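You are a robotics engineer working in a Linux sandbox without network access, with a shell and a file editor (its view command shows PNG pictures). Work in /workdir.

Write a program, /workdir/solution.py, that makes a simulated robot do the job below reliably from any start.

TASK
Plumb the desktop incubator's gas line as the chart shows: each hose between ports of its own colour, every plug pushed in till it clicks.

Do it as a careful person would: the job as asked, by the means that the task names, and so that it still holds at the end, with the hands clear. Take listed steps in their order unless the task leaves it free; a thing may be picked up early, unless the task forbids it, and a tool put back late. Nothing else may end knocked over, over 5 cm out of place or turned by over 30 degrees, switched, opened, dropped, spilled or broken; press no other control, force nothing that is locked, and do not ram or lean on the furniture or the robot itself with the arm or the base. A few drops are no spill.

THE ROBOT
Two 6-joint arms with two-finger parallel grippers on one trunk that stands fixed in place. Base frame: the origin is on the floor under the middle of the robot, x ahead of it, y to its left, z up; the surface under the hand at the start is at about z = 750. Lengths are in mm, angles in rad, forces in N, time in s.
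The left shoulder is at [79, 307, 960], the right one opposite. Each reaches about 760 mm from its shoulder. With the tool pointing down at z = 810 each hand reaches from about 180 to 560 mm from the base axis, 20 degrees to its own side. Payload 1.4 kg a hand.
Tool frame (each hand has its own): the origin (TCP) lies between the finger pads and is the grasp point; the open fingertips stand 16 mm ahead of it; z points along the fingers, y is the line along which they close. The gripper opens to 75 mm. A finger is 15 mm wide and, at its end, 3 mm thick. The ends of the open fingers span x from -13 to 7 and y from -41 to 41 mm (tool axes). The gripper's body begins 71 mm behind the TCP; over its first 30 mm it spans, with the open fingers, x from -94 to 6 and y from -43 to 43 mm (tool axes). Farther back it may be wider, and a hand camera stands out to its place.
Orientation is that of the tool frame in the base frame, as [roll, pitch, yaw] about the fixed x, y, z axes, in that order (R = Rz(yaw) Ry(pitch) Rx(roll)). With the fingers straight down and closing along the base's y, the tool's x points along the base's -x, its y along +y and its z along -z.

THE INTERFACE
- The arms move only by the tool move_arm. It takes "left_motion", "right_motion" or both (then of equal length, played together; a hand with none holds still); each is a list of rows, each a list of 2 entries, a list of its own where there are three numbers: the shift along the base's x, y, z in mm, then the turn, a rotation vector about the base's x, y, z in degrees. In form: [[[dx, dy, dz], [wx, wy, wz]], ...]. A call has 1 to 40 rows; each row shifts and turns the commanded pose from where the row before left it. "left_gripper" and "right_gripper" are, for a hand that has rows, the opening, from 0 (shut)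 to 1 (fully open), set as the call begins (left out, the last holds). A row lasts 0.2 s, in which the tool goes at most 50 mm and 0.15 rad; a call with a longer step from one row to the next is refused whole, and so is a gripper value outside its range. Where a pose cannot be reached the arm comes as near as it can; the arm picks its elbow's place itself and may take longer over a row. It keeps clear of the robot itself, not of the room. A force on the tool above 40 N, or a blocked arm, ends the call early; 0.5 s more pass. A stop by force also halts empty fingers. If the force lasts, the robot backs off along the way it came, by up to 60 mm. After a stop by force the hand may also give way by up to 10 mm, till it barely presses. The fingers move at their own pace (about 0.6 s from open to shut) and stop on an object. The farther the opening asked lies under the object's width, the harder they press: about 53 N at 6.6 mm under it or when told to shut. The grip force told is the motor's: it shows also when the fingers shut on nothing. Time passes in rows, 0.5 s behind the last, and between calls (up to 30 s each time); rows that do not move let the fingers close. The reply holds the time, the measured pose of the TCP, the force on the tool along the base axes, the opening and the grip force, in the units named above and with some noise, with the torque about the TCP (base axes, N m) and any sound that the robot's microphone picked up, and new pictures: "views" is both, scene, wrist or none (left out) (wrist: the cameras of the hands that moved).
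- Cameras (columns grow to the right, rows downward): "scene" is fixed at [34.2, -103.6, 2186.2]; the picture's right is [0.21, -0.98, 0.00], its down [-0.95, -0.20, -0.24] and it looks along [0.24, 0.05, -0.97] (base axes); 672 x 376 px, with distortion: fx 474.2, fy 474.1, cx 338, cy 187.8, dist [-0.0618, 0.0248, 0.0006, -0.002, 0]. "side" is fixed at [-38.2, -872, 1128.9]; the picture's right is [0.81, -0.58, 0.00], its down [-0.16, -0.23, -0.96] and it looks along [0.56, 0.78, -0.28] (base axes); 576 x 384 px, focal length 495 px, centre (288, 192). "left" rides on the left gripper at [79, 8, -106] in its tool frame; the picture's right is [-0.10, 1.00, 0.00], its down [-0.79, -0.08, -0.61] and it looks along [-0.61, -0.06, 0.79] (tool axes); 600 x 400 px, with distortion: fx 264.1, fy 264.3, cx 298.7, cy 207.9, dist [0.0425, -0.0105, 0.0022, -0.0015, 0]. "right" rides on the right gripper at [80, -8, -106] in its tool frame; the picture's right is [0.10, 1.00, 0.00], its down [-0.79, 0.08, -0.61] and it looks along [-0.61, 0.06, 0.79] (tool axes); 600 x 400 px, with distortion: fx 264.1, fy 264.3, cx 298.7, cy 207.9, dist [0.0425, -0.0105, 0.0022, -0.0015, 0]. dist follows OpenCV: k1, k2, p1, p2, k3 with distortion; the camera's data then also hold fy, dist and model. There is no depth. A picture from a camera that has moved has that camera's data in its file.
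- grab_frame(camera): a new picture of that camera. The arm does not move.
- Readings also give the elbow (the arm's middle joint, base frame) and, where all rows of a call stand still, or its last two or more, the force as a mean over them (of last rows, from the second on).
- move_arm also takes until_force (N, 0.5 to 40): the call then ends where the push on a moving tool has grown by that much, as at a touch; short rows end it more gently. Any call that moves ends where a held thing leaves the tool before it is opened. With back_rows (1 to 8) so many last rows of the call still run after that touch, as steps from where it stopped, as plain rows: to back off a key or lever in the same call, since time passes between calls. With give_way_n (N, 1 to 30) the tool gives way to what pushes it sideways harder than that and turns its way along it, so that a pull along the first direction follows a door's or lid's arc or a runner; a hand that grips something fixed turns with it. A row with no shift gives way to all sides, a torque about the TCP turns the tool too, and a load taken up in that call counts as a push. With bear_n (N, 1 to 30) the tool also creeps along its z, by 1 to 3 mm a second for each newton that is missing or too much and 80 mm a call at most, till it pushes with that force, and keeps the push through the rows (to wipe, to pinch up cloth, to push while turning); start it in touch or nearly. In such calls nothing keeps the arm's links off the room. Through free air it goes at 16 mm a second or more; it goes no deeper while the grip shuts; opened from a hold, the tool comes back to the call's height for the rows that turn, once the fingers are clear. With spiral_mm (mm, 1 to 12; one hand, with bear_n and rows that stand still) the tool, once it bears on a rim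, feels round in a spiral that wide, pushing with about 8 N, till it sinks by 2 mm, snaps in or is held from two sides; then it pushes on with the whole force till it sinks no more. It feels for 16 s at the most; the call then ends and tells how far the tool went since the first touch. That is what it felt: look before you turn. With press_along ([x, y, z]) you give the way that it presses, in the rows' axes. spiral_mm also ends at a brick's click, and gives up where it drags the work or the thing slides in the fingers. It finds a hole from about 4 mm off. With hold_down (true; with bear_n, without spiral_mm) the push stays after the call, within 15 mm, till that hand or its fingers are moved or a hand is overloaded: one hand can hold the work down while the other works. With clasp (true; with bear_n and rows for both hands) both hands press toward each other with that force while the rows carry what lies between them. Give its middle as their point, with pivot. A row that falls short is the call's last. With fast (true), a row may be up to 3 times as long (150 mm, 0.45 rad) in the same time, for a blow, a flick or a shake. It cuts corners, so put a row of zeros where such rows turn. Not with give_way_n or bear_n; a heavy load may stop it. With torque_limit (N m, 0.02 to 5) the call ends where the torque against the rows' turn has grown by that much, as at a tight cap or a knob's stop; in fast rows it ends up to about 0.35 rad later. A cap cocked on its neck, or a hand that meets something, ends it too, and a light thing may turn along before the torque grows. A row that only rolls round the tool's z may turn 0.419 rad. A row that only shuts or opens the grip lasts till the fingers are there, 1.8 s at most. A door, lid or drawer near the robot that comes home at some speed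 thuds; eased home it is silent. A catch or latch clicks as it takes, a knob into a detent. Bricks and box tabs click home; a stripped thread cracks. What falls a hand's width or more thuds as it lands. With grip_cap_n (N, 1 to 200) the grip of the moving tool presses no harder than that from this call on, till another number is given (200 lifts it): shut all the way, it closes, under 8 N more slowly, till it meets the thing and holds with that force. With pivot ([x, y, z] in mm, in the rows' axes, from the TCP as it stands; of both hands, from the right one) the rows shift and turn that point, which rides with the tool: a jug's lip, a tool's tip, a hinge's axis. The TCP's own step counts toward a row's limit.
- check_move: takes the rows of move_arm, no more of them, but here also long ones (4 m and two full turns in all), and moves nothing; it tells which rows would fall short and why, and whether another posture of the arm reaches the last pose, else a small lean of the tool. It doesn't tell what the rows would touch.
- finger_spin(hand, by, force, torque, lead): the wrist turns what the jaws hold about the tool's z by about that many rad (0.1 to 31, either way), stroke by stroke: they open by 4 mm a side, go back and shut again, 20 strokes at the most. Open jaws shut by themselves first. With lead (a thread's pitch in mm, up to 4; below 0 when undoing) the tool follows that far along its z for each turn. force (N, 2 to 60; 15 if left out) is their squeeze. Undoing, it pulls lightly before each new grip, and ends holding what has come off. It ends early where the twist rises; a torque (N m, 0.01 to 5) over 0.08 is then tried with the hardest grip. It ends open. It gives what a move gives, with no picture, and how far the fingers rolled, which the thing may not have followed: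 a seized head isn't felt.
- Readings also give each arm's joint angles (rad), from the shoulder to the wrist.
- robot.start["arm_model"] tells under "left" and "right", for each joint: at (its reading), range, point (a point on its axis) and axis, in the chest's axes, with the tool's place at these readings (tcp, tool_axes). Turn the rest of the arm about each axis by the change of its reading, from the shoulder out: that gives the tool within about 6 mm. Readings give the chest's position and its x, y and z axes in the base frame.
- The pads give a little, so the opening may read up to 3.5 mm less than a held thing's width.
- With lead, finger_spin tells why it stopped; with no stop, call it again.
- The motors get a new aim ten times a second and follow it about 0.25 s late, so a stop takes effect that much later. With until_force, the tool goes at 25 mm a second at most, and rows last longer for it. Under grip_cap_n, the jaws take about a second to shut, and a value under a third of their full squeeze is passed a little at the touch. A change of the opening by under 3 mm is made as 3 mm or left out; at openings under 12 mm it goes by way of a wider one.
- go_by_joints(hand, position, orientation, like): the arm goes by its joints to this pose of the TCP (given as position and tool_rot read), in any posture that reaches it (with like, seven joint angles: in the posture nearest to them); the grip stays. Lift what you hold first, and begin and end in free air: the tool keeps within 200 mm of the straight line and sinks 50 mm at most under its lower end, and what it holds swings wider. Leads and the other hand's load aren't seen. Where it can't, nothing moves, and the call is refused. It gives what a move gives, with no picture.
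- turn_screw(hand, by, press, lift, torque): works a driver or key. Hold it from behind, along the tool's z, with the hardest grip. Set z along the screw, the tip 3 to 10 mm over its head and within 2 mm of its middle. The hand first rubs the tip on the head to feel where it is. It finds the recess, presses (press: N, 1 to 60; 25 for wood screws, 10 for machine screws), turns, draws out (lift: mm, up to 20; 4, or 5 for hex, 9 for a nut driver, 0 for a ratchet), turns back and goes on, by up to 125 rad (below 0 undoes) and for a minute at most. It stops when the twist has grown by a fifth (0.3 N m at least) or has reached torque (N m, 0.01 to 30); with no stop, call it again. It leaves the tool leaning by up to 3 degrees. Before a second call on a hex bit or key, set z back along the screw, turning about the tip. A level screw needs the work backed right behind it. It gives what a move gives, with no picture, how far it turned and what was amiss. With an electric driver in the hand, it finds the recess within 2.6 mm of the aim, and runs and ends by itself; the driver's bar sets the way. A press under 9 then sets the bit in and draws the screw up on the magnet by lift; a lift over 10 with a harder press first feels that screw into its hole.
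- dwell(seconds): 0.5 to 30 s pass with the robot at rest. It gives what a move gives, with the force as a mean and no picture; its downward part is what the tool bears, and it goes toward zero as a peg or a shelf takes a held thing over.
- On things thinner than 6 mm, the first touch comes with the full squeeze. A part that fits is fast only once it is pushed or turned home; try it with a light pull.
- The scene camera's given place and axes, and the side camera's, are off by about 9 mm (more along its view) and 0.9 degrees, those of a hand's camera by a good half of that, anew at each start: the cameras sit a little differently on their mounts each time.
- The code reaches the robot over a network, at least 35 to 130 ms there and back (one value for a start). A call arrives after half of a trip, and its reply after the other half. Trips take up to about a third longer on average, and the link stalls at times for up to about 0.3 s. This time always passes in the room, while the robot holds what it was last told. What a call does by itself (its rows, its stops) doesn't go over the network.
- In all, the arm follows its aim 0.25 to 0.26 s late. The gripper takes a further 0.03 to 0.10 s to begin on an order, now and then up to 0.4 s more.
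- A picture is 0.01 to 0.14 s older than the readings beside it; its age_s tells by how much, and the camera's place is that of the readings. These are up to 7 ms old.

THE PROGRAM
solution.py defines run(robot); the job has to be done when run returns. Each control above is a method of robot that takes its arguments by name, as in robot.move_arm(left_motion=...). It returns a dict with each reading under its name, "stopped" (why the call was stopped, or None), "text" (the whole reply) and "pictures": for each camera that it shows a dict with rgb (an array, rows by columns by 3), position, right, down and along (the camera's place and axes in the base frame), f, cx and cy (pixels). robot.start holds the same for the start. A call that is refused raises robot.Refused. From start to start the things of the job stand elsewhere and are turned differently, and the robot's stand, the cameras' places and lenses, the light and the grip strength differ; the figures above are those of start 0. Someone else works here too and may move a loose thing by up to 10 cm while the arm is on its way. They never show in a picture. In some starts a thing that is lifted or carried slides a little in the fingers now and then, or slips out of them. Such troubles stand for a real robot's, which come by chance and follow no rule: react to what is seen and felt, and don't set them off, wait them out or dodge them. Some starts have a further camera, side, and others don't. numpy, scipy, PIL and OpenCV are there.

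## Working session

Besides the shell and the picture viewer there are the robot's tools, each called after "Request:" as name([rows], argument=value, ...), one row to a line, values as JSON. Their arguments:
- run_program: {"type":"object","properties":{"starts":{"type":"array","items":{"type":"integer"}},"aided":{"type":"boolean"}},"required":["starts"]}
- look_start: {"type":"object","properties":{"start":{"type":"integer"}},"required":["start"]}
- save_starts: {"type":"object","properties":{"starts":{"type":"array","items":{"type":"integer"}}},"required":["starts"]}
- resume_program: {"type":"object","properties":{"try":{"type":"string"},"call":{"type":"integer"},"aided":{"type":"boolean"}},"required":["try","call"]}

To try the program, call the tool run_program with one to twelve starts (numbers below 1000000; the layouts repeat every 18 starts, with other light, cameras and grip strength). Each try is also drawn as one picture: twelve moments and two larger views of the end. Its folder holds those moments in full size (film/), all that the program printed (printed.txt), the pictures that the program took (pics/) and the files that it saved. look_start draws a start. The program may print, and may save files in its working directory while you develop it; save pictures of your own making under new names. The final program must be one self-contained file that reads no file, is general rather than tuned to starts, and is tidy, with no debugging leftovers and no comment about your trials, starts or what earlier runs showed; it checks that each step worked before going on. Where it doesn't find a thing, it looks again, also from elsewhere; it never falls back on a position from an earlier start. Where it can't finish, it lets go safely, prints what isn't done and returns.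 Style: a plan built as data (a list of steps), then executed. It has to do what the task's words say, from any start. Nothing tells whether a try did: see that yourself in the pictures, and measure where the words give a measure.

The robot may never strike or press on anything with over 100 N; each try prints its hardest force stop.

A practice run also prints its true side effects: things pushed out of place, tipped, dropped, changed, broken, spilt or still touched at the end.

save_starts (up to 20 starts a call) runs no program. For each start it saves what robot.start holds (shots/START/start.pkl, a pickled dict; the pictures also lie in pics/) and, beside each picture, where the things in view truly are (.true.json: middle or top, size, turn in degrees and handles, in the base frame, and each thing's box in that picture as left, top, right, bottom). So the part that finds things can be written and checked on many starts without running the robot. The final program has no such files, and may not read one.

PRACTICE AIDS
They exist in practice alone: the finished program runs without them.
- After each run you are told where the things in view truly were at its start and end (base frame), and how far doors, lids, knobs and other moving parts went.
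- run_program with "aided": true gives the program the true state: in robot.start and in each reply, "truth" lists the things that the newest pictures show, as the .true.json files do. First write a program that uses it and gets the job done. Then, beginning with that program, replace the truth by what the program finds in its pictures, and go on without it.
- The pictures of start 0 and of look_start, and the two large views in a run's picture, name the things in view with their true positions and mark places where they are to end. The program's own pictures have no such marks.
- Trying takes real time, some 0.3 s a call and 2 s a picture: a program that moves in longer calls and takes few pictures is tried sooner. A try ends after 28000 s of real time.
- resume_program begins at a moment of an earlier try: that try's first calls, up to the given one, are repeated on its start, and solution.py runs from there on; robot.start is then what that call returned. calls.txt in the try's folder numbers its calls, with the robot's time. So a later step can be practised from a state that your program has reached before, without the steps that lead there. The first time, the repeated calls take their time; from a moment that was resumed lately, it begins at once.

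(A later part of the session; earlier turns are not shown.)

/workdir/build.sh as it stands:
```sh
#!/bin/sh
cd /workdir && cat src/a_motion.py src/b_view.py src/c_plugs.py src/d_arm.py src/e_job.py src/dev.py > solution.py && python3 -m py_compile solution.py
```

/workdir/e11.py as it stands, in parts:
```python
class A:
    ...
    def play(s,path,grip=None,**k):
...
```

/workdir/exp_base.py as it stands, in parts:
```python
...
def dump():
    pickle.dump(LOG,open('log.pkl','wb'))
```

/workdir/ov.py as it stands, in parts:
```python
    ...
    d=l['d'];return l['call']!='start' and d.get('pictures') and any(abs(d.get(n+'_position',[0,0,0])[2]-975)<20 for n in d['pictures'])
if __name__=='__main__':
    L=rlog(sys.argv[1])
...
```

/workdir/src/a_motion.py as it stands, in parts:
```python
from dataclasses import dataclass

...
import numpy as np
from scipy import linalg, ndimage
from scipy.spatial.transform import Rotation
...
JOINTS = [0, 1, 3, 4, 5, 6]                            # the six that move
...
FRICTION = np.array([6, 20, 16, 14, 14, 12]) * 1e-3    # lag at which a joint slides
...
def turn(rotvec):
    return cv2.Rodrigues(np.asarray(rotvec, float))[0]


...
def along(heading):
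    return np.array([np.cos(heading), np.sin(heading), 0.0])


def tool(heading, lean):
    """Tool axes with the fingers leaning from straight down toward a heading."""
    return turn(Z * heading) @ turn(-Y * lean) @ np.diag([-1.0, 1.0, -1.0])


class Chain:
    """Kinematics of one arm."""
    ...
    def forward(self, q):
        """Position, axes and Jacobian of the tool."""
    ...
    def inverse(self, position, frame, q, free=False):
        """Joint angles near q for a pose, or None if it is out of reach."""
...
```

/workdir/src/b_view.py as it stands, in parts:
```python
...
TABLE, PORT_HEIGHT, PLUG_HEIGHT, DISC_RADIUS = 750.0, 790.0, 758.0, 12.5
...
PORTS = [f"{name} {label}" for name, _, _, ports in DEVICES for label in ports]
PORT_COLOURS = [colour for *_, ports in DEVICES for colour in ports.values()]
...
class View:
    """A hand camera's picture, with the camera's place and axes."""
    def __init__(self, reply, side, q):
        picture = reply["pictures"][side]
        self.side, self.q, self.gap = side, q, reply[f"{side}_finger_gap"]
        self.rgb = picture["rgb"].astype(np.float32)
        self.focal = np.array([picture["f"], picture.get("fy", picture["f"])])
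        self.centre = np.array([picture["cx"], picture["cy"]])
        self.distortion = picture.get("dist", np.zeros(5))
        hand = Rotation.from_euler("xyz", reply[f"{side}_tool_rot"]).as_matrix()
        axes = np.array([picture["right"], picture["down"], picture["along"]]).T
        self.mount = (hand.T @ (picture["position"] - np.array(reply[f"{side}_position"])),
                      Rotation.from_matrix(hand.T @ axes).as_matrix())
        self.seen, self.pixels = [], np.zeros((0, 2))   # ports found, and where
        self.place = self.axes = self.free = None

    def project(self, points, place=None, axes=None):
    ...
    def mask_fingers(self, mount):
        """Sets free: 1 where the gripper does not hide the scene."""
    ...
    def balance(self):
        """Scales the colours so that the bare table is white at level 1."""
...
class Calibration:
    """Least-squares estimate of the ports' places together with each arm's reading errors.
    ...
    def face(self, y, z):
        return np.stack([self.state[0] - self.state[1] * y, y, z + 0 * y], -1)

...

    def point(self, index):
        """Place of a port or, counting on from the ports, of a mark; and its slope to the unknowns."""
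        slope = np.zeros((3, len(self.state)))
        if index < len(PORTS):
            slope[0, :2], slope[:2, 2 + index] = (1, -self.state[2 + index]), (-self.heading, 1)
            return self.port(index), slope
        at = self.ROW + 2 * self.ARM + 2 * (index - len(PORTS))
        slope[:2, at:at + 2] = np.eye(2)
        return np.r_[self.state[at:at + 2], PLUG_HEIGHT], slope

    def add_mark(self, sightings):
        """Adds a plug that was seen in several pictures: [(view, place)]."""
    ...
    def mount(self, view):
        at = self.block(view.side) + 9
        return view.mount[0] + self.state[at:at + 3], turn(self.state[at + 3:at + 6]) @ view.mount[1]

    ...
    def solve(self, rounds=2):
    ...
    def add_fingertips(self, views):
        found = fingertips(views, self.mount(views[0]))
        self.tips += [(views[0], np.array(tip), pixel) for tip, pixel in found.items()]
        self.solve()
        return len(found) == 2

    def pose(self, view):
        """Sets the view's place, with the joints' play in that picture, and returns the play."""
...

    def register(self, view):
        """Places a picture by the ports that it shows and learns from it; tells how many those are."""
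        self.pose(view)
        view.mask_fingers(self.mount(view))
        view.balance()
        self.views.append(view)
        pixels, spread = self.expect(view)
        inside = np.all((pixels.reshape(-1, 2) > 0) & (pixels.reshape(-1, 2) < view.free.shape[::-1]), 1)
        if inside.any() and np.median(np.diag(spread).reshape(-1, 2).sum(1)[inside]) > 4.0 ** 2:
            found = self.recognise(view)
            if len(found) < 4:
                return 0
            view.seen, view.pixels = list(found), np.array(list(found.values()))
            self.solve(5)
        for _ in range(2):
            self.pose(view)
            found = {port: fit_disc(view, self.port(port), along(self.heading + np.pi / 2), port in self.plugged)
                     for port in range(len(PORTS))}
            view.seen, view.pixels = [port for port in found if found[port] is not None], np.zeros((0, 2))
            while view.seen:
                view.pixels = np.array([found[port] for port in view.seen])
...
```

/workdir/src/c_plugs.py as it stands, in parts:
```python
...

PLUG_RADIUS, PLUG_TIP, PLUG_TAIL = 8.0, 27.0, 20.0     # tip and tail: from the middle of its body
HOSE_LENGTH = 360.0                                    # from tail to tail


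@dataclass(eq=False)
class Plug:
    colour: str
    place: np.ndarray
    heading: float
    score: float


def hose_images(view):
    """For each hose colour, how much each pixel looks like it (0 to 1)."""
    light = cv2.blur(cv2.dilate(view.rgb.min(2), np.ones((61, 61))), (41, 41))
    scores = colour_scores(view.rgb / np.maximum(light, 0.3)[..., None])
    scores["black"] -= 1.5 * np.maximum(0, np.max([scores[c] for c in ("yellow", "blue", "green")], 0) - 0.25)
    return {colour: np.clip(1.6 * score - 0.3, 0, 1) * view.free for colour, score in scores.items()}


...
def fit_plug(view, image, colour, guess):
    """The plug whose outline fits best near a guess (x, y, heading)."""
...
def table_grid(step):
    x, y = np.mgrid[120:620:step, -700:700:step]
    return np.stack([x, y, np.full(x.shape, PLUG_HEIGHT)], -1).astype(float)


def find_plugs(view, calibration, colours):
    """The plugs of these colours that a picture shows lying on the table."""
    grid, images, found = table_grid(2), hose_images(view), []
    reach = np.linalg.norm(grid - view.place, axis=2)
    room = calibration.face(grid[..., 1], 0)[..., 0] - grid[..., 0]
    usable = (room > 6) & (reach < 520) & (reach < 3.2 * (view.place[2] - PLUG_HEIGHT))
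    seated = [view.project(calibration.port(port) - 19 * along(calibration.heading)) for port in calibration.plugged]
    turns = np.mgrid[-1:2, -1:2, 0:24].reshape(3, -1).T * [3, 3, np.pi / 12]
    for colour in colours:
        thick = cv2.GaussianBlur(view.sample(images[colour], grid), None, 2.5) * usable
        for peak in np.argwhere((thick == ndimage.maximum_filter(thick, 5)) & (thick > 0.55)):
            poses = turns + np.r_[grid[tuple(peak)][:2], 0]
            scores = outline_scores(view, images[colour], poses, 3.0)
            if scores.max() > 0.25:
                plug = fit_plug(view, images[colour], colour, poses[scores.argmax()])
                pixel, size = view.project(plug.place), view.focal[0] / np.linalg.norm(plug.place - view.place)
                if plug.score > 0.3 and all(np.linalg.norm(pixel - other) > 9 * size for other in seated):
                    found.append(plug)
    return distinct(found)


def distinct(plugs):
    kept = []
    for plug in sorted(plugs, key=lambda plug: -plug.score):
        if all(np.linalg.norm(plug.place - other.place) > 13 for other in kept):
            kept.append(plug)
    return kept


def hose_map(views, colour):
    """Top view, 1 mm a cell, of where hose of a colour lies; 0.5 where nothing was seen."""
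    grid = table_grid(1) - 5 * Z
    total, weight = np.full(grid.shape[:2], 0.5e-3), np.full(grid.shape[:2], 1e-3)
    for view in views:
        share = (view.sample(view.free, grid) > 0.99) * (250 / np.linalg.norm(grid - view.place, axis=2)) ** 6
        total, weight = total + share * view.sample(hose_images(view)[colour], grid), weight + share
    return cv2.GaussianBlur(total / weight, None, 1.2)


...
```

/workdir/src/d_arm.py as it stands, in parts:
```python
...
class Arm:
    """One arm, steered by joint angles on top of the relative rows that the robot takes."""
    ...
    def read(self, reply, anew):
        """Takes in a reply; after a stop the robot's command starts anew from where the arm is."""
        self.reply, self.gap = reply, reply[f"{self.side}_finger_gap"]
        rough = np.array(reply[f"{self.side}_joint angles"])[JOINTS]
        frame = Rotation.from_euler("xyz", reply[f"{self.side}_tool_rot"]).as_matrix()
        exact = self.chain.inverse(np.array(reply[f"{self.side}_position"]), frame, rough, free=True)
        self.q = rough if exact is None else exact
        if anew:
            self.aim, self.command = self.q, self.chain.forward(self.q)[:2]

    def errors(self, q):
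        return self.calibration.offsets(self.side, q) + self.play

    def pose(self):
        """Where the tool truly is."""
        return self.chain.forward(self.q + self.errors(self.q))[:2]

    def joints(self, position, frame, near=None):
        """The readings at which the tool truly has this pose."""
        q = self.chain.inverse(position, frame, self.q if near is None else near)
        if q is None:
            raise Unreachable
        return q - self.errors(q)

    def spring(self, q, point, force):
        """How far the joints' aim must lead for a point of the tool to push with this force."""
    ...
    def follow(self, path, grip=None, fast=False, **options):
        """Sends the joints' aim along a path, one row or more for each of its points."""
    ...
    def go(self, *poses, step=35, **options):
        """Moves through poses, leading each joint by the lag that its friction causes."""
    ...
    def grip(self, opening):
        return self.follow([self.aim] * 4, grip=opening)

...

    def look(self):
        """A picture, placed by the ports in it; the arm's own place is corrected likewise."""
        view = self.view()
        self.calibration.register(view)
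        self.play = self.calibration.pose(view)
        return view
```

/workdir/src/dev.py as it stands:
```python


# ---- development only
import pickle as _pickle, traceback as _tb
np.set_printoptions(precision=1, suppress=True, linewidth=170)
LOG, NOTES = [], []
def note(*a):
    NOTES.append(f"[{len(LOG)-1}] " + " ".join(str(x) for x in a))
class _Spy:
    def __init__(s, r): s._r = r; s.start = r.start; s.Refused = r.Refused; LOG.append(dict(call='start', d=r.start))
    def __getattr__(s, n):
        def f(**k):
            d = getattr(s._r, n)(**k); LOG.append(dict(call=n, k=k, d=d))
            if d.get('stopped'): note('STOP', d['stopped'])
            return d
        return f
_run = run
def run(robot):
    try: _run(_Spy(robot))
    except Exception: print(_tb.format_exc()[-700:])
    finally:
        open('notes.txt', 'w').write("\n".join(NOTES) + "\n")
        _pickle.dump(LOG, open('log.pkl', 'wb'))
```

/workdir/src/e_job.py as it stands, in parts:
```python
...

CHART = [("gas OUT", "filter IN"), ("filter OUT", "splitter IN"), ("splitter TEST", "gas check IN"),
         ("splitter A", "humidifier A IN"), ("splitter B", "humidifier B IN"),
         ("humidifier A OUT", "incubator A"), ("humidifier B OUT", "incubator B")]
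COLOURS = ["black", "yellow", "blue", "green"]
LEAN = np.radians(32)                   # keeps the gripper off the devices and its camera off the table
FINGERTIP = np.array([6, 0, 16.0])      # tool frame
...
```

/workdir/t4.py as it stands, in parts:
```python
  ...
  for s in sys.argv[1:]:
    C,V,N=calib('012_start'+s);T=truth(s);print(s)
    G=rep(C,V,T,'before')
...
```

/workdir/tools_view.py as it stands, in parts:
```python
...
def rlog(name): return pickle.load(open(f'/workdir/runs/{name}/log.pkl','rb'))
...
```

View /workdir/tmp/a.png

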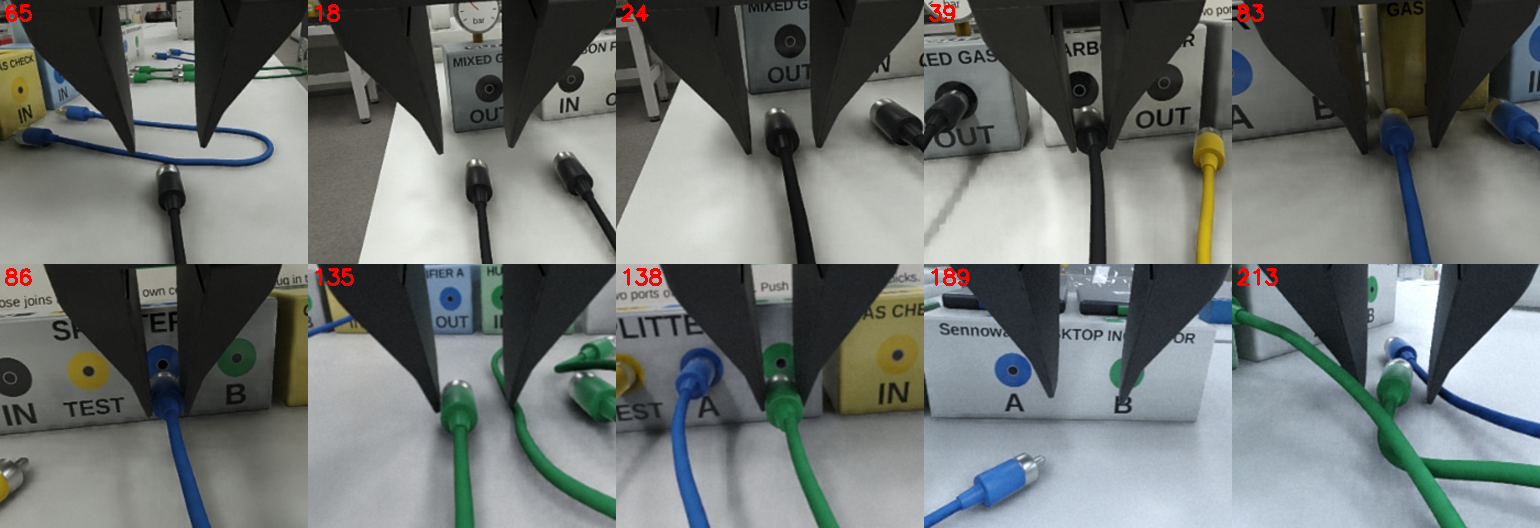

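```bash
cd /workdir && python3 - <<'EOF'
s=open('src/b_view.py').read()
s=s.replace('''    def register(self, view):
        """Places a picture by the ports that it shows and learns from it; tells how many those are."""
        self.pose(view)
        view.mask_fingers(self.mount(view))
        view.balance()
        self.views.append(view)
''','''    def register(self, view, learn=True):
        """Places a picture by the ports that it shows, and learns from it; returns the joints' play."""
        self.pose(view)
        view.mask_fingers(self.mount(view))
        view.balance()
        self.views += [view] * learn
''')
s=s.replace("        if inside.any() and np.median(","        if learn and inside.any() and np.median(")
s=s.replace("                return 0\n            view.seen, view.pixels = list(found)","                return self.pose(view)\n            view.seen, view.pixels = list(found)")
s=s.replace('''        self.solve()
        self.pose(view)
        return len(view.seen)''','''        self.solve(2 * learn)
        return self.pose(view)''')
s=s.replace('''    def point(self, index):''','''    def room(self, points):
        """How far points lie before the devices' fronts."""
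        return self.state[0] - self.state[1] * points[..., 1] - points[..., 0]

    def point(self, index):''')
open('src/b_view.py','w').write(s)
s=open('src/c_plugs.py').read()
s=s[:s.index('def hose_map')]
s=s.replace('''    room = calibration.face(grid[..., 1], 0)[..., 0] - grid[..., 0]
    usable = (room > 6) &''','''    usable = (calibration.room(grid) > 6) &''')
s=s.replace('def find_plugs(view, calibration, colours):\n    """The plugs of these colours that a picture shows lying on the table."""\n    grid, images, found = table_grid(2), hose_images(view), []',
 'def find_plugs(view, images, calibration):\n    """What looks like a plug lying on the table in a picture."""\n    grid, found = table_grid(2), []')
s=s.replace('for colour in colours:','for colour in COLOURS:')
s=s.replace('''    score: float
''','''    score: float = 1.0
    port: int | None = None         # the port that it sits in

    @property
    def tail(self):
        return self.place - PLUG_TAIL * along(self.heading)
''')
s=s.replace('PLUG_RADIUS, PLUG_TIP','COLOURS = ["black", "yellow", "blue", "green"]\nPLUG_RADIUS, PLUG_TIP',1)
s=s.replace('''HOSE_LENGTH = 360.0                                    # from tail to tail
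''','''HOSE_LENGTH = 360.0                                    # from tail to tail
SURE = 0.77                                            # least score of a plug
''')
s+='''def seated_plug(calibration, port):
    return Plug(PORT_COLOURS[port], calibration.port(port) - 20 * along(calibration.heading), calibration.heading, port=port)


class Scene:
    """What several pictures from above show together: the loose plugs and the space that hoses fill."""

    def __init__(self, views, calibration):
        self.calibration, self.views = calibration, [(view, hose_images(view)) for view in views]
        self.sightings = [(view, plug) for view, images in self.views for plug in find_plugs(view, images, calibration)]
        self.plugs = distinct([plug for _, plug in self.sightings if plug.score > SURE])
        self.charts = {}

    def filled(self, points, colours=COLOURS):
        """For a 2-d array of points, how surely hose of these colours is there; nan where unseen."""
        least, count = np.ones((len(colours), *points.shape[:2]), np.float32), np.zeros(points.shape[:2])
        for view, images in self.views:
            ray = points - view.place
            foot = view.place + ray * ((TABLE - view.place[2]) / ray[..., 2:])
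            near = (np.linalg.norm(ray, axis=2) < 520) & (self.calibration.room(foot) > 2)
            pixels = view.project(points).astype(np.float32)
            seen = near & (cv2.remap(view.free, pixels, None, cv2.INTER_LINEAR) > 0.99)
            for k, colour in enumerate(colours):
                least[k] = np.where(seen, np.minimum(least[k], cv2.remap(images[colour], pixels, None, cv2.INTER_LINEAR)), least[k])
            count += seen
        return np.where(count > (points[..., 2] > PLUG_HEIGHT), least.max(0), np.nan)

    def chart(self, colour):
        """Top view, 2 mm a cell, of where hose of a colour lies or hangs; 0.5 where unseen."""
        if colour not in self.charts:
            layers = [self.filled(table_grid(2) + Z * up, [colour]) for up in range(-5, 34, 4)]
            self.charts[colour] = cv2.GaussianBlur(np.nan_to_num(np.fmax.reduce(layers), nan=0.5), None, 0.6)
        return self.charts[colour]

    def trace(self, plug, others):
        """The best smooth ways of a hose's length from a plug: to each other plug, and to anywhere.

        Returns (cost, points) for each.
        """
        origin, step = table_grid(100)[0, 0, :2], 5.0
        bends = np.array([-0.36, -0.22, -0.11, -0.04, 0, 0.04, 0.11, 0.22, 0.36])
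        ways, heading, cost = plug.tail[None, None, :2], np.array([plug.heading + np.pi]), np.zeros(1)
        best = [(99.0, None)] * (len(others) + 1)
        for length in np.arange(step, HOSE_LENGTH + 40, step):
            heading = (heading[:, None] + bends).ravel()
            place = np.repeat(ways[:, -1], len(bends), 0) + step * np.c_[np.cos(heading), np.sin(heading)]
            seen = ndimage.map_coordinates(self.chart(plug.colour), (place - origin).T / 2, order=1, cval=0.5)
            cost = (cost[:, None] + 5 * bends ** 2).ravel() + 2 * np.maximum(0, 0.8 - seen) ** 2
            order = np.argsort(cost)
            cells = np.round(np.c_[place / 2, heading / 0.12])[order] @ [1e7, 1e3, 1]
            keep = order[np.sort(np.unique(cells, return_index=True)[1])[:1500]]
            ways = np.concatenate([ways[keep // len(bends)], place[keep, None]], 1)
            heading, cost = heading[keep], cost[keep]
            totals = [cost + (np.linalg.norm(ways[:, -1] - other.tail[:2], axis=1) / 5) ** 2
                      + 8 * (1 - np.cos(heading - other.heading)) for other in others] + [cost]
            for k, total in enumerate(totals):
                rated = total.min() + ((length - HOSE_LENGTH) / 12) ** 2
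                if rated < best[k][0]:
                    best[k] = rated, ways[total.argmin()]
        return best
'''
open('src/c_plugs.py','w').write(s)

s=open('src/d_arm.py').read()
s=s.replace('''        if anew:
            self.aim, self.command = self.q, self.chain.forward(self.q)[:2]
''','''        if anew:
            self.aim, self.command, self.adrift = self.q, self.chain.forward(self.q)[:2], reply is not self.robot.start

    def anchor(self):
        """In free air, makes the robot's command known again after a stop has left it unsure."""
        if self.adrift:
            position, frame, _ = self.chain.forward(self.q)
            position, angles = position.round(1), Rotation.from_matrix(frame).as_euler("xyz").round(3)
            try:
                reply = self.robot.go_by_joints(hand=self.side, position=position.tolist(), orientation=angles.tolist(),
                                                like=list(self.reply[f"{self.side}_joint angles"]))
            except self.robot.Refused as error:
                note("anchor refused", error)
                return
            self.aim, self.adrift = self.q, False
            self.command = position, Rotation.from_euler("xyz", angles).as_matrix()
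            self.read(reply, False)
''')
s=s[:s.index('    def look(self):')]+'''    def look(self, learn=False):
        """A picture, placed by the ports in it; the arm's own place is corrected likewise."""
        view = self.view()
        self.play = self.calibration.register(view, learn)
        return view

    def land(self, point, goal, frame, way, press):
        """Runs a point of the tool steadily along a way into touch at a goal; returns where it rests."""
        end = self.joints(goal + 2 * way / np.linalg.norm(way) - frame @ point, frame)
        travel = end - self.joints(goal - way - frame @ point, frame)
        begin, lag = end - np.sign(travel) * np.maximum(np.abs(travel), 0.015), FRICTION * np.sign(travel)
        spring = self.spring(end, point, press)
        self.follow([begin - lag] * 3 + list(np.linspace(begin, end, 6) + lag) + [end + lag + k * spring for k in (0.5, 1, 1, 1)])
        position, frame = self.pose()
        return position + frame @ point
'''
open('src/d_arm.py','w').write(s)
EOF
cat > src/e_plan.py <<'EOF'


# ---------------------------------------------------------------- planning

CHART = [("gas OUT", "filter IN"), ("filter OUT", "splitter IN"), ("splitter TEST", "gas check IN"),
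         ("splitter A", "humidifier A IN"), ("splitter B", "humidifier B IN"),
         ("humidifier A OUT", "incubator A"), ("humidifier B OUT", "incubator B")]
LINES = [(PORTS.index(left), PORTS.index(right)) for left, right in CHART]
MATE = {a: b for line in LINES for a, b in (line, line[::-1])}
LEAN = np.radians(32)                   # keeps the gripper off the devices and its camera off the table
FINGERTIP = np.array([6, 0, 16.0])      # tool frame


@dataclass
class Grasp:
    """A way to take a plug by its body or, where its body is covered, by its hose."""
    arm: Arm
    plug: Plug
    spot: np.ndarray            # where the fingertips meet the table
    heading: float
    lean: float
    gap: float
    by_hose: bool = False
    cost: float = 0.0

    @property
    def frame(self):
        return tool(self.heading, self.lean)

    def moved(self, plug):
        """The same hold on the plug at another place."""
        swing = plug.heading - self.plug.heading
        return replace(self, plug=plug, heading=self.heading + swing,
                       spot=plug.place + turn(Z * swing) @ (self.spot - self.plug.place))


def body_grasp(arm, plug, lean=LEAN, flip=0.0, gap=31.0):
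    return Grasp(arm, plug, plug.place - PLUG_RADIUS * Z - 1.5 * along(plug.heading), plug.heading + flip, lean, gap)


def hand_points(gap):
    """Points on the outside of the fingers, the gripper's body and its camera; tool frame."""
    z = np.arange(16, -72, -8.0)
    back, front, thick = 8 + 0 * z, np.interp(z, [-71, 16], [-65, -4]), np.interp(z, [-55, 16], [25, 4])
    half = np.vstack([np.c_[back, gap / 2 + thick, z], np.c_[back, gap / 2 + 0 * z, z], np.c_[front, gap / 2 + 2 + 0 * z, z],
                      np.mgrid[-94:7:20, 43:44, -101:-70:30].reshape(3, -1).T,
                      np.mgrid[60:101:10, 0:31:10, -125:-94:15].reshape(3, -1).T])
    return np.vstack([half, half * [1, -1, 1]])


def between_fingers(gap):
    """Points that fill the fingers' ends and the space between them; tool frame."""
    points = np.mgrid[-45:11:3, -1:1:15j, -39:19:3].reshape(3, -1).T * [1, gap / 2 + 4.5, 1]
    return points[points[:, 0] > np.interp(points[:, 2], [-71, 16], [-65, -4]) - 2]


def distance_to(points, line):
    return spatial.cKDTree(line).query(points)[0]


def arch(first, second):
    """About how a hose runs between two plugs, seen from above."""
    t = np.linspace(0, 1, 60)[:, None]
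    for handle in range(20, 400, 10):
        a, b = (plug.tail - handle * along(plug.heading) for plug in (first, second))
        line = (1 - t) ** 3 * first.tail + 3 * (1 - t) ** 2 * t * a + 3 * (1 - t) * t ** 2 * b + t ** 3 * second.tail
        if np.linalg.norm(np.diff(line, axis=0), axis=1).sum() > HOSE_LENGTH:
            break
    return np.vstack([np.linspace(first.place + 20 * along(first.heading), first.tail, 8), line])[:, :2]


def covering(line, places):
    """From 0 to 1: how much a hose along this line would be in the way of plugs at these places."""
    return np.clip((42 - distance_to(places[..., :2] - [8, 0], line)) / 14, 0, 1)


class Planner:
    """Chooses, from one look over the table, what to do next, so that hoses cover no loose plug."""

    def __init__(self, scene, arms, tries):
        self.scene, self.calibration, self.arms, self.tries = scene, scene.calibration, arms, tries
        self.seated = [seated_plug(self.calibration, port) for port in self.calibration.plugged]
        self.loose, self.partner, self.ways = [], {}, {}
        for colour in COLOURS:
            self.pair(colour)

    def pair(self, colour):
        """Finds which ends of this colour belong to one hose."""
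        wanted = sum(PORT_COLOURS[port] == colour for port in MATE if port not in self.calibration.plugged)
        loose = [plug for plug in self.scene.plugs if plug.colour == colour][:wanted]
        ends = [plug for plug in self.seated if plug.colour == colour and MATE[plug.port] not in self.calibration.plugged] + loose
        costs = {}
        for end in ends:
            others = [other for other in loose if other is not end]
            for other, (cost, way) in zip(others + [None], self.scene.trace(end, others)):
                costs[end, other], self.ways[end, other] = cost, way
                if (other, end) not in costs or cost < costs[other, end]:
                    costs[other, end], self.ways[other, end] = cost, None if way is None else way[::-1]
                elif other:
                    costs[end, other], self.ways[end, other] = costs[other, end], self.ways[other, end] if self.ways[other, end] is None else self.ways[other, end][::-1]

        def pairings(rest):
            if not rest:
                yield []
                return
            for other in rest[1:]:
                if (rest[0], other) in costs:
                    yield from ([(rest[0], other)] + more for more in pairings([e for e in rest[1:] if e is not other]))

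        rated = sorted(((sum(costs[pair] for pair in pairs), pairs)
                        for pairs in pairings(ends + [None] * (wanted - len(loose)))), key=lambda entry: entry[0])
        if rated:
            note("   pair", colour, wanted, len(loose), [round(float(c), 1) for c, _ in rated][:4]) if len(ends) > 2 or wanted > len(loose) else None
            for end, other in rated[0][1]:
                if other is None:
                    way = self.ways[end, None]
                    if way is None:
                        continue
                    heading = np.arctan2(*(way[-1] - way[-4])[::-1])
                    other = Plug(colour, np.r_[way[-1], PLUG_HEIGHT] + PLUG_TAIL * along(heading), heading, 0.0)
                    self.ways[other, end] = way[::-1]
                    loose.append(other)
                self.partner[end], self.partner[other] = other, end
        self.loose += [plug for plug in loose if plug in self.partner]

    def ports_for(self, plug):
        """The ports that a plug may go to."""
        partner, plugged = self.partner[plug], self.calibration.plugged
        if partner.port is not None:
            return [MATE[partner.port]]
        lines = [line for line in LINES if PORT_COLOURS[line[0]] == plug.colour and not plugged >= set(line)]
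        if any(plugged & set(line) for line in lines):
            return []
        further_left = sum(other.place[1] + self.partner[other].place[1] > plug.place[1] + partner.place[1] + 1e-6
                           for other in self.loose if other.colour == plug.colour) // 2
        across = along(plug.heading + np.pi / 2) + along(partner.heading + np.pi / 2)
        return [lines[min(further_left, len(lines) - 1)][int((plug.place - partner.place) @ across < 0)]]

    def reaches(self, arm, position, frame):
        q = arm.chain.inverse(position, frame, arm.chain.rest)
        return (q is not None and np.all((q > arm.chain.limits[:, 0] + 0.12) & (q < arm.chain.limits[:, 1] - 0.12))
                and arm.sign * position[1] > -90)

    def serves(self, arm, port):
        return self.reaches(arm, self.calibration.port(port) - 25 * X + 8 * Z, tool(self.calibration.heading, LEAN))

    def fits(self, grasp):
        """Whether the arm gets there with the hand clear of the devices and the seated plugs."""
        points = grasp.spot + (hand_points(grasp.gap) - FINGERTIP) @ grasp.frame.T
        if np.any(self.calibration.room(points) < np.interp(points[:, 2], [830, 840, 890, 900], [6, -12, -12, -70])):
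            return False
        rods = [np.linspace(plug.place + 20 * X, plug.tail - 15 * X, 12) for plug in self.seated]
        if rods and distance_to(points, np.vstack(rods)).min() < 14:
            return False
        position = grasp.spot - grasp.frame @ FINGERTIP
        return all(self.reaches(grasp.arm, position - up * grasp.frame[:, 2], grasp.frame) for up in (0, 70))

    def clutter(self, grasp, own):
        """How much hose, other than that along the own line, is in the fingers' way; 1 is a whole strand."""
        points = grasp.spot + (between_fingers(grasp.gap) - FINGERTIP) @ grasp.frame.T
        points = points[(points[:, 2] > TABLE + 1) & (points[:, 2] < PORT_HEIGHT + 5)]
        aside = distance_to(points[:, :2], own)
        mine = (aside < 6) & (points[:, 2] < TABLE + 12) if grasp.by_hose else (aside < 11) & (points[:, 2] < TABLE + 26)
        return np.nansum(np.clip(2 * self.scene.filled(points[None, ~mine]) - 0.6, 0, 1)) / 15

    def body_grasps(self, plug, leans):
        own = np.linspace(plug.place + PLUG_TIP * along(plug.heading), plug.tail - 20 * along(plug.heading), 30)[:, :2]
        grasps = [body_grasp(arm, plug, lean, flip, gap) for arm in self.arms.values() for lean in leans
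                  for flip in (0, np.pi)[:len(leans)] for gap in (31.0, 26.0)] if plug.score > 0 else []
        return [replace(grasp, cost=self.clutter(grasp, own) + 0.1 * (grasp.gap < 30) + 0.1 * (grasp.lean != LEAN))
                for grasp in grasps if self.fits(grasp)]

    def hose_grasps(self, plug):
        way, grasps = self.ways[plug, self.partner[plug]], []
        for k in range(3, 36, 2) if way is not None else ():
            heading = np.arctan2(*(way[k - 2] - way[k + 2])[::-1])
            lying = np.nan_to_num(self.scene.filled(np.c_[way[k - 1:k + 2], [TABLE + 3] * 3][None], [plug.colour])).mean()
            own = np.linspace(way[max(k - 6, 0):k + 6], way[max(k - 6, 0) + 1:k + 7], 3).reshape(-1, 2)
            options = [Grasp(arm, plug, np.r_[way[k], TABLE], heading + flip, lean, 20.0, True)
                       for arm in self.arms.values() for lean in (LEAN, 0.0) for flip in (0, np.pi)]
            grasps += [replace(grasp, cost=self.clutter(grasp, own) + 0.3 + k / 60 + 2 * max(0, 0.6 - lying))
                       for grasp in options if self.fits(grasp)]
        return grasps

    def foresee(self, plug, port):
        """The line of the hose and the place of its other end once the plug sits in the port."""
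        seated, partner = seated_plug(self.calibration, port), self.partner[plug]
        if partner.port is None:
            place = partner.place + 0.5 * X * max(0, seated.place[0] - plug.place[0] - 25)
            place[0] = min(place[0], seated.place[0] - 10)
            place[1] = np.clip(place[1], seated.place[1] - 190, seated.place[1] + 190)
            partner = replace(partner, place=place, heading=np.clip((place[1] - seated.place[1]) / 220, -1, 1))
        return arch(seated, partner), partner

    def harm(self, plug, port):
        """For each other loose plug, how much seating this one would hinder it."""
        line, partner = self.foresee(plug, port)
        harm = {other: covering(line, other.place) for other in self.loose if other not in (plug, self.partner[plug])}
        if partner.port is None:
            lanes = [np.linspace(other.place, other.place - 130 * X, 20)[:, :2] for other in self.seated] + [line[:20]]
            harm[self.partner[plug]] = 0.6 * covering(np.vstack(lanes), partner.place)
        return harm

    def places(self, grasp, threat):
        """Where to lay the held plug so that it can be seated from there: the best (cost, grasp), or None."""
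        plug, partner = grasp.plug, self.partner[grasp.plug]
        grid = table_grid(2)
        lying = np.max([self.scene.chart(colour) for colour in COLOURS], 0)
        own = np.linspace(plug.place + PLUG_TIP * along(plug.heading), plug.tail, 12)[:, :2]
        if self.ways[plug, partner] is not None:
            own = np.vstack([own, self.ways[plug, partner][:30]])
        mine = (distance_to(grid[..., :2], own) < 11) & (self.scene.chart(plug.colour) >= lying - 0.2)
        free = 2 * ndimage.distance_transform_edt((lying < 0.45) | mine | (self.calibration.room(grid) < 14))[::5, ::5]
        grid = grid[::5, ::5]
        swing = grid - (plug.place - 170 * along(plug.heading))
        headings = np.clip(np.arctan2(swing[..., 1], swing[..., 0]), -0.6, 0.6)
        room, span = self.calibration.room(grid), np.linalg.norm(grid - partner.place, axis=2)
        cost = (np.clip((40 - free) / 10, 0, 4) + np.linalg.norm(grid - plug.place, axis=2) / 150
                + np.abs(np.linalg.norm(swing, axis=2) - 170) / 100 + np.maximum(0, span - 200) / 40 * (partner.port is not None))
        for line in [np.linspace(other.place + 20 * X, other.tail - 40 * X, 12)[:, :2] for other in self.seated] + threat:
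            cost += 2 * covering(line, grid)
        cost += 9 * ((room < 45) | (room > 220) | (np.linalg.norm(grid - plug.place, axis=2) < 25))
        ports = self.ports_for(plug)
        servers = [arm for arm in self.arms.values() if not ports or self.serves(arm, ports[0])]
        cost += 9 * (grasp.arm.sign * grid[..., 1] < -70) + 9 * np.all([arm.sign * grid[..., 1] < -40 for arm in servers], 0)
        for cell in np.argsort(cost, axis=None)[:40]:
            cell = np.unravel_index(cell, cost.shape)
            laid = replace(plug, place=grid[cell], heading=headings[cell])
            if cost[cell] < 8 and self.fits(grasp.moved(laid)) and any(self.fits(body_grasp(arm, laid)) for arm in servers):
                return cost[cell], grasp.moved(laid)
        return None

    def shift(self, plug, threat):
        """Steps that lay a plug somewhere better, with their cost; or None."""
        grasps, options = self.body_grasps(plug, (LEAN, np.radians(15), 0.0)), []
        if min((grasp.cost for grasp in grasps), default=9) > 0.4:
            grasps += self.hose_grasps(plug)
        for arm in self.arms.values():
            for grasp in sorted((grasp for grasp in grasps if grasp.arm is arm), key=lambda grasp: grasp.cost)[:3]:
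                found = self.places(grasp, threat)
                if found:
                    options.append((2 * grasp.cost + 0.4 * found[0], [("take", grasp), ("lay", found[1])]))
                    break
        return min(options, key=lambda option: option[0], default=None)

    def steps(self):
        """The next steps, as data: take a plug, then seat it or lay it elsewhere."""
        options = []
        for plug in self.loose:
            for port in self.ports_for(plug):
                grasps = [grasp for grasp in self.body_grasps(plug, (LEAN,)) if self.serves(grasp.arm, port)]
                grasp = min(grasps, default=None, key=lambda grasp: grasp.cost
                            - 1e-4 * grasp.arm.sign * (plug.place[1] + self.calibration.port(port)[1]))
                harm = self.harm(plug, port)
                cost = 0.3 * (self.partner[plug].port is None) + 0.01 * port + 0.3 * self.tries.get(port, 0)
                options.append((cost + sum(harm.values()), plug, port, grasp, harm))
        note("   options", [(PORTS[o[2]], round(float(o[0]), 1), o[3] and round(float(o[3].cost), 1)) for o in sorted(options, key=lambda o: o[0])[:5]])
        plans = []
        for cost, plug, port, grasp, harm in sorted(options, key=lambda option: option[0]):
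            if plans and min(plan[0] for plan in plans) < cost:
                break
            if grasp:
                plans.append((cost + 3 * grasp.cost + sum(harm.values()), [("take", grasp), ("seat", port)]))
            victim = plug if grasp is None or grasp.cost > 0.4 else max(harm, key=harm.get, default=None)
            if victim is plug or victim and harm[victim] > 0.5:
                found = self.shift(victim, [] if victim is plug else [self.foresee(plug, port)[0]])
                if found:
                    plans.append((cost - harm.get(victim, 0) + 0.7 + found[0] + 0.2 * self.tries.get(plug.colour, 0), found[1]))
        return min(plans, key=lambda plan: plan[0], default=(0, []))[1]
EOF
cat > src/f_job.py <<'EOF'


# ---------------------------------------------------------------- the job

# Poses to look from, for the left hand and mirrored for the right: x, y, z, heading and lean in degrees.
SURVEY = [(290, 420, 980, 0, 0), (290, 250, 980, 0, 0), (290, 80, 980, 0, 0),
          (420, 150, 900, 20, 35), (430, 130, 920, 0, 35), (430, 350, 920, -25, 35)]
STATIONS = {"left": [(280, 70), (390, 210), (280, 350), (390, 490)],
            "right": [(390, -70), (280, -210), (390, -350), (280, -490)]}
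ABOVE = 975.0


class Failed(Exception):
    pass


class Job:
    def __init__(self, robot):
        self.robot = robot
        self.calibration = Calibration({side: Chain(robot.start, side) for side in STATIONS})
        self.arms, self.busy, self.grasp, self.tip = {}, None, None, None
        for side in STATIONS:
            self.arms[side] = Arm(robot, side, self.calibration, self.arms)
        self.peak, self.tries, self.known = 0, {}, []

    def hover(self, arm, x, y, **options):
        """Brings an empty hand to a place high over the table."""
        position, frame = arm.pose()
        back = np.r_[min(position[0], self.calibration.state[0] - 80), position[1], 885]
        arm.go(*[(back, frame)] * bool(position[2] < 870), (np.array([x, y, ABOVE]), tool(0, 0)), **options)

    def park(self, arm):
        x, y = STATIONS[arm.side][-1]
        if abs(arm.pose()[0][1] - y) > 30 or arm.pose()[0][2] < ABOVE - 30:
            self.hover(arm, x, y)

    def use(self, arm):
        if self.busy not in (None, arm):
            self.park(self.busy)
        self.busy = arm

    def survey(self):
        views = []
        for arm in self.arms.values():
            self.park(arm)
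        for arm in self.arms.values():
            self.use(arm)
            taken = []
            for x, y, z, heading, lean in SURVEY:
                arm.go((np.array([x, arm.sign * y, z], float), tool(arm.sign * np.radians(heading), np.radians(lean))), views="wrist")
                taken.append(arm.view())
            self.calibration.add_fingertips(taken)
            for k in (4, 3, 5, 2, 1, 0):
                self.calibration.register(taken[k])
            views += taken
        groups = []
        for view in views:
            self.calibration.pose(view)
        for view, plug in Scene(views, self.calibration).sightings:
            if plug.score > 0.82:
                near = [g for g in groups if g[0][1].colour == plug.colour and abs(g[0][1].heading - plug.heading) < 0.25
                        and np.linalg.norm(np.mean([p.place for _, p in g], 0) - plug.place) < 25]
                if not near:
                    groups.append([(view, plug)])
                elif len(near) == 1:
                    near[0].append((view, plug))
        for group in groups:
            if 1 < len(group) == len({view for view, _ in group}):
                self.calibration.add_mark([(view, plug.place) for view, plug in group])
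        self.calibration.solve(4)
        note("survey", len(groups), self.calibration.state[:3])

    def scan(self, everywhere):
        """Looks over the table, or over that part of it where work is left."""
        wanted = [plug.place[1] for plug in self.known]
        wanted += [self.calibration.port(port)[1] for port in MATE if not {port, MATE[port]} <= self.calibration.plugged]
        views = []
        for arm in sorted(self.arms.values(), key=lambda arm: arm is not self.busy):
            stations = [(x, y) for x, y in STATIONS[arm.side] if everywhere or any(abs(y - other) < 200 for other in wanted)]
            for x, y in stations[::-1 if abs(arm.pose()[0][1]) > 460 and arm is not self.busy else 1]:
                self.use(arm)
                self.hover(arm, x, y, grip=0.0, views="wrist")
                views.append(arm.look())
                arm.anchor()
        KEEP.append((len(LOG), views, copy.copy(self.calibration), set(self.calibration.plugged), dict(self.tries)))
        return Scene(views, self.calibration)

    def touch_down(self, grasp):
        """Sets the fingertips on the table at the grasp's spot; returns how far they missed it."""
        bias = np.zeros(3)
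        for _ in range(3):
            miss = grasp.arm.land(FINGERTIP, grasp.spot + bias, grasp.frame, 24 * grasp.frame[:, 2], -2.5 * Z) - grasp.spot
            local = turn(-Z * grasp.heading) @ miss
            note("  down", local)
            if abs(local[0]) < 2.5 + 5 * grasp.by_hose and abs(local[1]) < 3.5:
                break
            bias[:2] -= 0.7 * miss[:2]
        return local

    def rise(self, arm, **options):
        position, frame = arm.pose()
        arm.go((position - 50 * frame[:, 2], frame), step=10, **options)

    def take(self, grasp):
        arm, plug = grasp.arm, grasp.plug
        note("TAKE", plug.colour, arm.side, plug.place[:2], round(np.degrees(plug.heading)), "hose" * grasp.by_hose, "lean", round(np.degrees(grasp.lean)), "gap", grasp.gap, "cost", round(grasp.cost, 2), "t", arm.reply["t"])
        self.use(arm)
        position, frame = grasp.spot - grasp.frame @ FINGERTIP, grasp.frame
        near = position - 62 * frame[:, 2]
        arm.go((np.r_[min(near[0], self.calibration.state[0] - 80), near[1], 900], frame), (near, frame), grip=grasp.gap / 75, views="wrist")
        view = arm.look()
        if not grasp.by_hose:
            seen = fit_plug(view, hose_images(view)[plug.colour], plug.colour, np.r_[plug.place[:2], plug.heading])
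            note("  pre", turn(-Z * plug.heading) @ (seen.place - plug.place), round(np.degrees(seen.heading - plug.heading)), round(seen.score, 2))
            if seen.score < 0.45:
                raise Failed("the plug is no longer where it was")
            if seen.score > SURE:
                grasp = grasp.moved(seen)
        miss = self.touch_down(grasp)
        if miss[2] > 3.5 or np.linalg.norm(miss[:2]) > 6 + 4 * grasp.by_hose:
            raise Failed("something is in the fingers' way")
        arm.grip(0)
        position, frame = arm.pose()
        axis = frame.T @ along(grasp.plug.heading) * [1, 0, 1]
        self.grasp, axis = grasp, axis / np.linalg.norm(axis)
        self.tip = FINGERTIP + frame.T @ Z * [1, 0, 1] * PLUG_RADIUS + axis * (PLUG_TIP + 1.5 - miss[0])
        note("  gap", arm.gap)
        if not (1.5 < arm.gap < 8 if grasp.by_hose else 12.5 < arm.gap < 17):
            raise Failed("the fingers missed")

    def carry(self, goal, goal_frame, **options):
        """Draws the held plug back from under whatever lies before it and lifts it over the hoses to a pose."""
        arm = self.grasp.arm
        position, frame = arm.pose()
        back = position - 18 * along(self.grasp.plug.heading) + 8 * Z
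        over = [np.r_[min(point[0], self.calibration.state[0] - 75), point[1], 838] for point in (back, goal - 15 * X)]
        arm.go((back, frame), (over[0], frame), (over[1], goal_frame), (goal, goal_frame), step=20, **options)
        if arm.gap < 1 + 10 * (not self.grasp.by_hose):
            raise Failed("the plug slipped out")

    def lay(self, grasp):
        note("LAY", grasp.plug.place[:2], round(np.degrees(grasp.plug.heading)))
        self.tries[grasp.plug.colour] = self.tries.get(grasp.plug.colour, 0) + 1
        arm, near = grasp.arm, grasp.spot - grasp.frame @ (FINGERTIP + 22 * Z)
        if grasp.by_hose:
            position, frame = arm.pose()
            arm.go((position - 15 * along(self.grasp.plug.heading) + 8 * Z, frame), (near - 8 * Z, grasp.frame), step=10)
        else:
            self.carry(near, grasp.frame)
        arm.land(FINGERTIP, grasp.spot, grasp.frame, 16 * Z * -1, -1.0 * Z)
        self.known.append(grasp.plug)
        self.let_go()

    def let_go(self):
        arm, self.grasp = self.grasp.arm, None
        arm.grip(0.4)
        self.rise(arm)

    def push(self, arm):
        """Pushes the landed plug home, harder each time; tells whether it clicked."""
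        ahead = along(self.calibration.heading)
        position, frame = arm.pose()
        q = arm.joints(position + 4 * ahead, frame)
        spring = arm.spring(q, self.tip, ahead)
        for peak in [p for p in (22, 28, 34) if p >= self.peak]:
            reply = arm.follow([q + force * spring for force in (4, 8, 12, 16, peak, peak, 12, 2, 0)], fast=True)
            position, frame = arm.pose()
            note("  push", peak, reply.get("heard"), bool(reply["stopped"]), position + frame @ self.tip - self.goal)
            if "snap" in str(reply.get("heard")):
                self.peak = min(peak, 28)
                return True
        return False

    def seat(self, port):
        note("SEAT", PORTS[port])
        self.tries[port] = self.tries.get(port, 0) + 1
        arm, ahead, across = self.grasp.arm, along(self.calibration.heading), along(self.calibration.heading + np.pi / 2)
        frame = tool(self.calibration.heading, LEAN)
        self.carry(self.calibration.port(port) - 22 * ahead - frame @ self.tip, frame, views="wrist")
        view = arm.look(learn=True)
        note("  stand", len(view.seen), arm.gap)
        bias = np.zeros(3)
        for up, left in ((0, 0), (-3.5, 0), (3.5, 0), (0, 3.5), (0, -3.5), (-7, 0), (7, 0)):
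            self.goal = self.calibration.port(port)
            goal = self.goal + up * Z + left * across
            for _ in range(4):
                miss = arm.land(self.tip, goal + bias, frame, 12 * ahead, 2.5 * ahead) - goal
                note("  land", up, left, miss)
                short, miss = -miss @ ahead, miss - ahead * (miss @ ahead)
                if np.linalg.norm(miss) < 1.5:
                    break
                bias -= 0.6 * miss
            if arm.gap < 11:
                raise Failed("the plug slipped out")
            if short > 12 or np.linalg.norm(miss) > 8:
                raise Failed("the hose holds the hand back")
            if self.push(arm):
                self.calibration.plugged.add(port)
                return self.let_go()
        raise Failed("the plug did not click")

    def recover(self):
        """Lays down what the hand holds, and takes the hand away."""
        if self.grasp:
            arm = self.grasp.arm
            position, frame = arm.pose()
            if position[2] > TABLE + 25:
                back = np.r_[min(position[0], self.calibration.state[0] - 90), position[1:]]
                arm.go((back, frame), (np.r_[back[:2], TABLE + 14], frame), step=10)
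            self.let_go()
        elif self.busy.pose()[0][2] < TABLE + 50:
            self.rise(self.busy)

    def plumb(self):
        everywhere = True
        for _ in range(ROUNDS):
            if len(self.calibration.plugged) == len(PORTS):
                break
            planner = Planner(self.scan(everywhere), self.arms, self.tries)
            self.known, steps = planner.loose, planner.steps()
            everywhere = not steps or sum(plug.score > 0 for plug in planner.loose) + len(planner.seated) < len(PORTS)
            try:
                for action, argument in steps:
                    getattr(self, action)(argument)
            except (Failed, Unreachable) as error:
                note("FAILED", repr(error))
                self.recover()


ROUNDS = 24


def run(robot):
    job = Job(robot)
    for action in (job.survey, job.plumb):
        action()
    job.scan(True)
    for arm in job.arms.values():
        job.park(arm)
    print("open:", [name for port, name in enumerate(PORTS) if port not in job.calibration.plugged])
EOF
rm src/e_job.py
sed -i 's/^from dataclasses import dataclass/from dataclasses import dataclass, replace/; s/from scipy import linalg, ndimage/from scipy import linalg, ndimage, spatial/' src/a_motion.py
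python3 - <<'EOF'
s=open('/workdir/src/dev.py').read()
s=s.replace("import pickle as _pickle, traceback as _tb","import pickle as _pickle, traceback as _tb, copy, time as _time")
s=s.replace("LOG, NOTES = [], []","LOG, NOTES, KEEP = [], [], []")
s=s.replace("            if d.get('stopped'): note('STOP', d['stopped'])\n","            if d.get('stopped') and not k.get('fast'): note('STOP', d['stopped'][:90])\n")
s=s.replace("    try: _run(_Spy(robot))","    t0 = _time.time()\n    try: _run(_Spy(robot))")
s=s.replace("        _pickle.dump(LOG, open('log.pkl', 'wb'))","""        _pickle.dump(LOG, open('log.pkl', 'wb'))
        _pickle.dump([(n, [(next(i for i in range(n - 1, 0, -1) if LOG[i]['d'].get(v.side + '_finger_gap') is not None and v.side in LOG[i]['d'].get('pictures', {}) and np.abs(np.array(LOG[i]['d'][v.side + '_joint angles'])[JOINTS] - v.q).max() < .004), v.side, v.place, v.axes) for v in vs], c.state, pl, tr) for n, vs, c, pl, tr in KEEP], open('keep.pkl', 'wb'))
        print('real', round(_time.time() - t0), 'cpu', round(_time.process_time()))""")
open('/workdir/src/dev.py','w').write(s)
EOF
sed -i 's#src/e_job.py#src/e_plan.py src/f_job.py#' build.sh && ./build.sh
cat > t6.py <<'EOF'
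# planner dry test on survey data
import sys,time
from tools_view import *
src=open('solution.py').read();exec(src[:src.index('class _Spy')])
def mk(chains,n,d):
    q=chains[n].inverse(np.array(d[n+'_position']),Rotation.from_euler('xyz',d[n+'_tool_rot']).as_matrix(),np.array(d[n+'_joint angles'])[JOINTS],free=True);return View(d,n,q)
class FR:
    def __init__(s,st): s.start=st
def show(st): return [(a,(g.arm.side,g.plug.colour,g.plug.place[:2].round().tolist(),round(np.degrees(g.plug.heading)),g.by_hose,round(np.degrees(g.lean)),round(float(g.cost),2)) if isinstance(g,Grasp) else PORTS[g]) for a,g in st]
if __name__=='__main__':
  for s in sys.argv[1:]:
    L=rlog('012_start'+s);job=Job(FR(L[0]['d']));C=job.calibration
    V=[mk(C.chains,n,d) for n,d,p in views(L)]
    for o in (0,8):
        C.add_fingertips(V[o:o+6])
        for i in (4,3,5,2,1,0): C.register(V[o+i])
    V=V[0:3]+V[8:11]
    for v in V: C.pose(v)
    t=time.time();S=Scene(V,C);t1=time.time();P=Planner(S,job.arms,{});t2=time.time();st=P.steps()
    print(s,len(S.plugs),round(t1-t,1),round(t2-t1,1),round(time.time()-t2,1),show(st));print('\n'.join(NOTES));NOTES.clear()
EOF
python3 t6.py 0 5 11
```

```text
0 14 0.9 8.4 1.5 [('take', ('right', 'blue', [466.0, -75.0], -7, False, 32, 0.0)), ('seat', 'humidifier A IN')]
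[-1]    pair black 4 4 [30.8, 198.0, 198.0]
[-1]    pair blue 4 4 [13.9, 198.0, 198.0]
[-1]    pair green 4 4 [78.6, 108.7, 180.2]
[-1]    options [('filter IN', 0.3, 0.9), ('humidifier A IN', 0.4, 0.0), ('incubator A', 0.4, 1.5), ('gas OUT', 0.7, 0.0), ('filter OUT', 1.3, 0.1)]
5 14 0.8 8.1 1.2 [('take', ('right', 'green', [444.0, -263.0], 1, False, 32, 0.15)), ('seat', 'humidifier B OUT')]
[-1]    pair black 4 4 [132.8, 198.0, 198.0]
[-1]    pair blue 4 4 [16.5, 198.0, 198.0]
[-1]    pair green 4 4 [46.1, 198.0, 198.0]
[-1]    options [('gas OUT', 0.3, 0.2), ('humidifier B IN', 0.4, 7.7), ('humidifier B OUT', 0.4, 0.1), ('filter IN', 0.8, 0.1), ('splitter B', 0.9, 0.5)]
11 14 0.8 8.1 1.3 [('take', ('left', 'yellow', [381.0, 225.0], 23, False, 32, 0.0)), ('seat', 'splitter TEST')]
[-1]    pair black 4 4 [106.2, 198.0, 198.0]
[-1]    pair blue 4 4 [10.6, 198.0, 198.0]
[-1]    pair green 4 4 [20.7, 190.9, 198.0]
[-1]    options [('filter IN', 0.3, 1.0), ('splitter TEST', 0.3, 0.0), ('incubator A', 0.4, 4.5), ('gas OUT', 0.9, 0.0), ('humidifier B OUT', 1.0, 0.0)]
```

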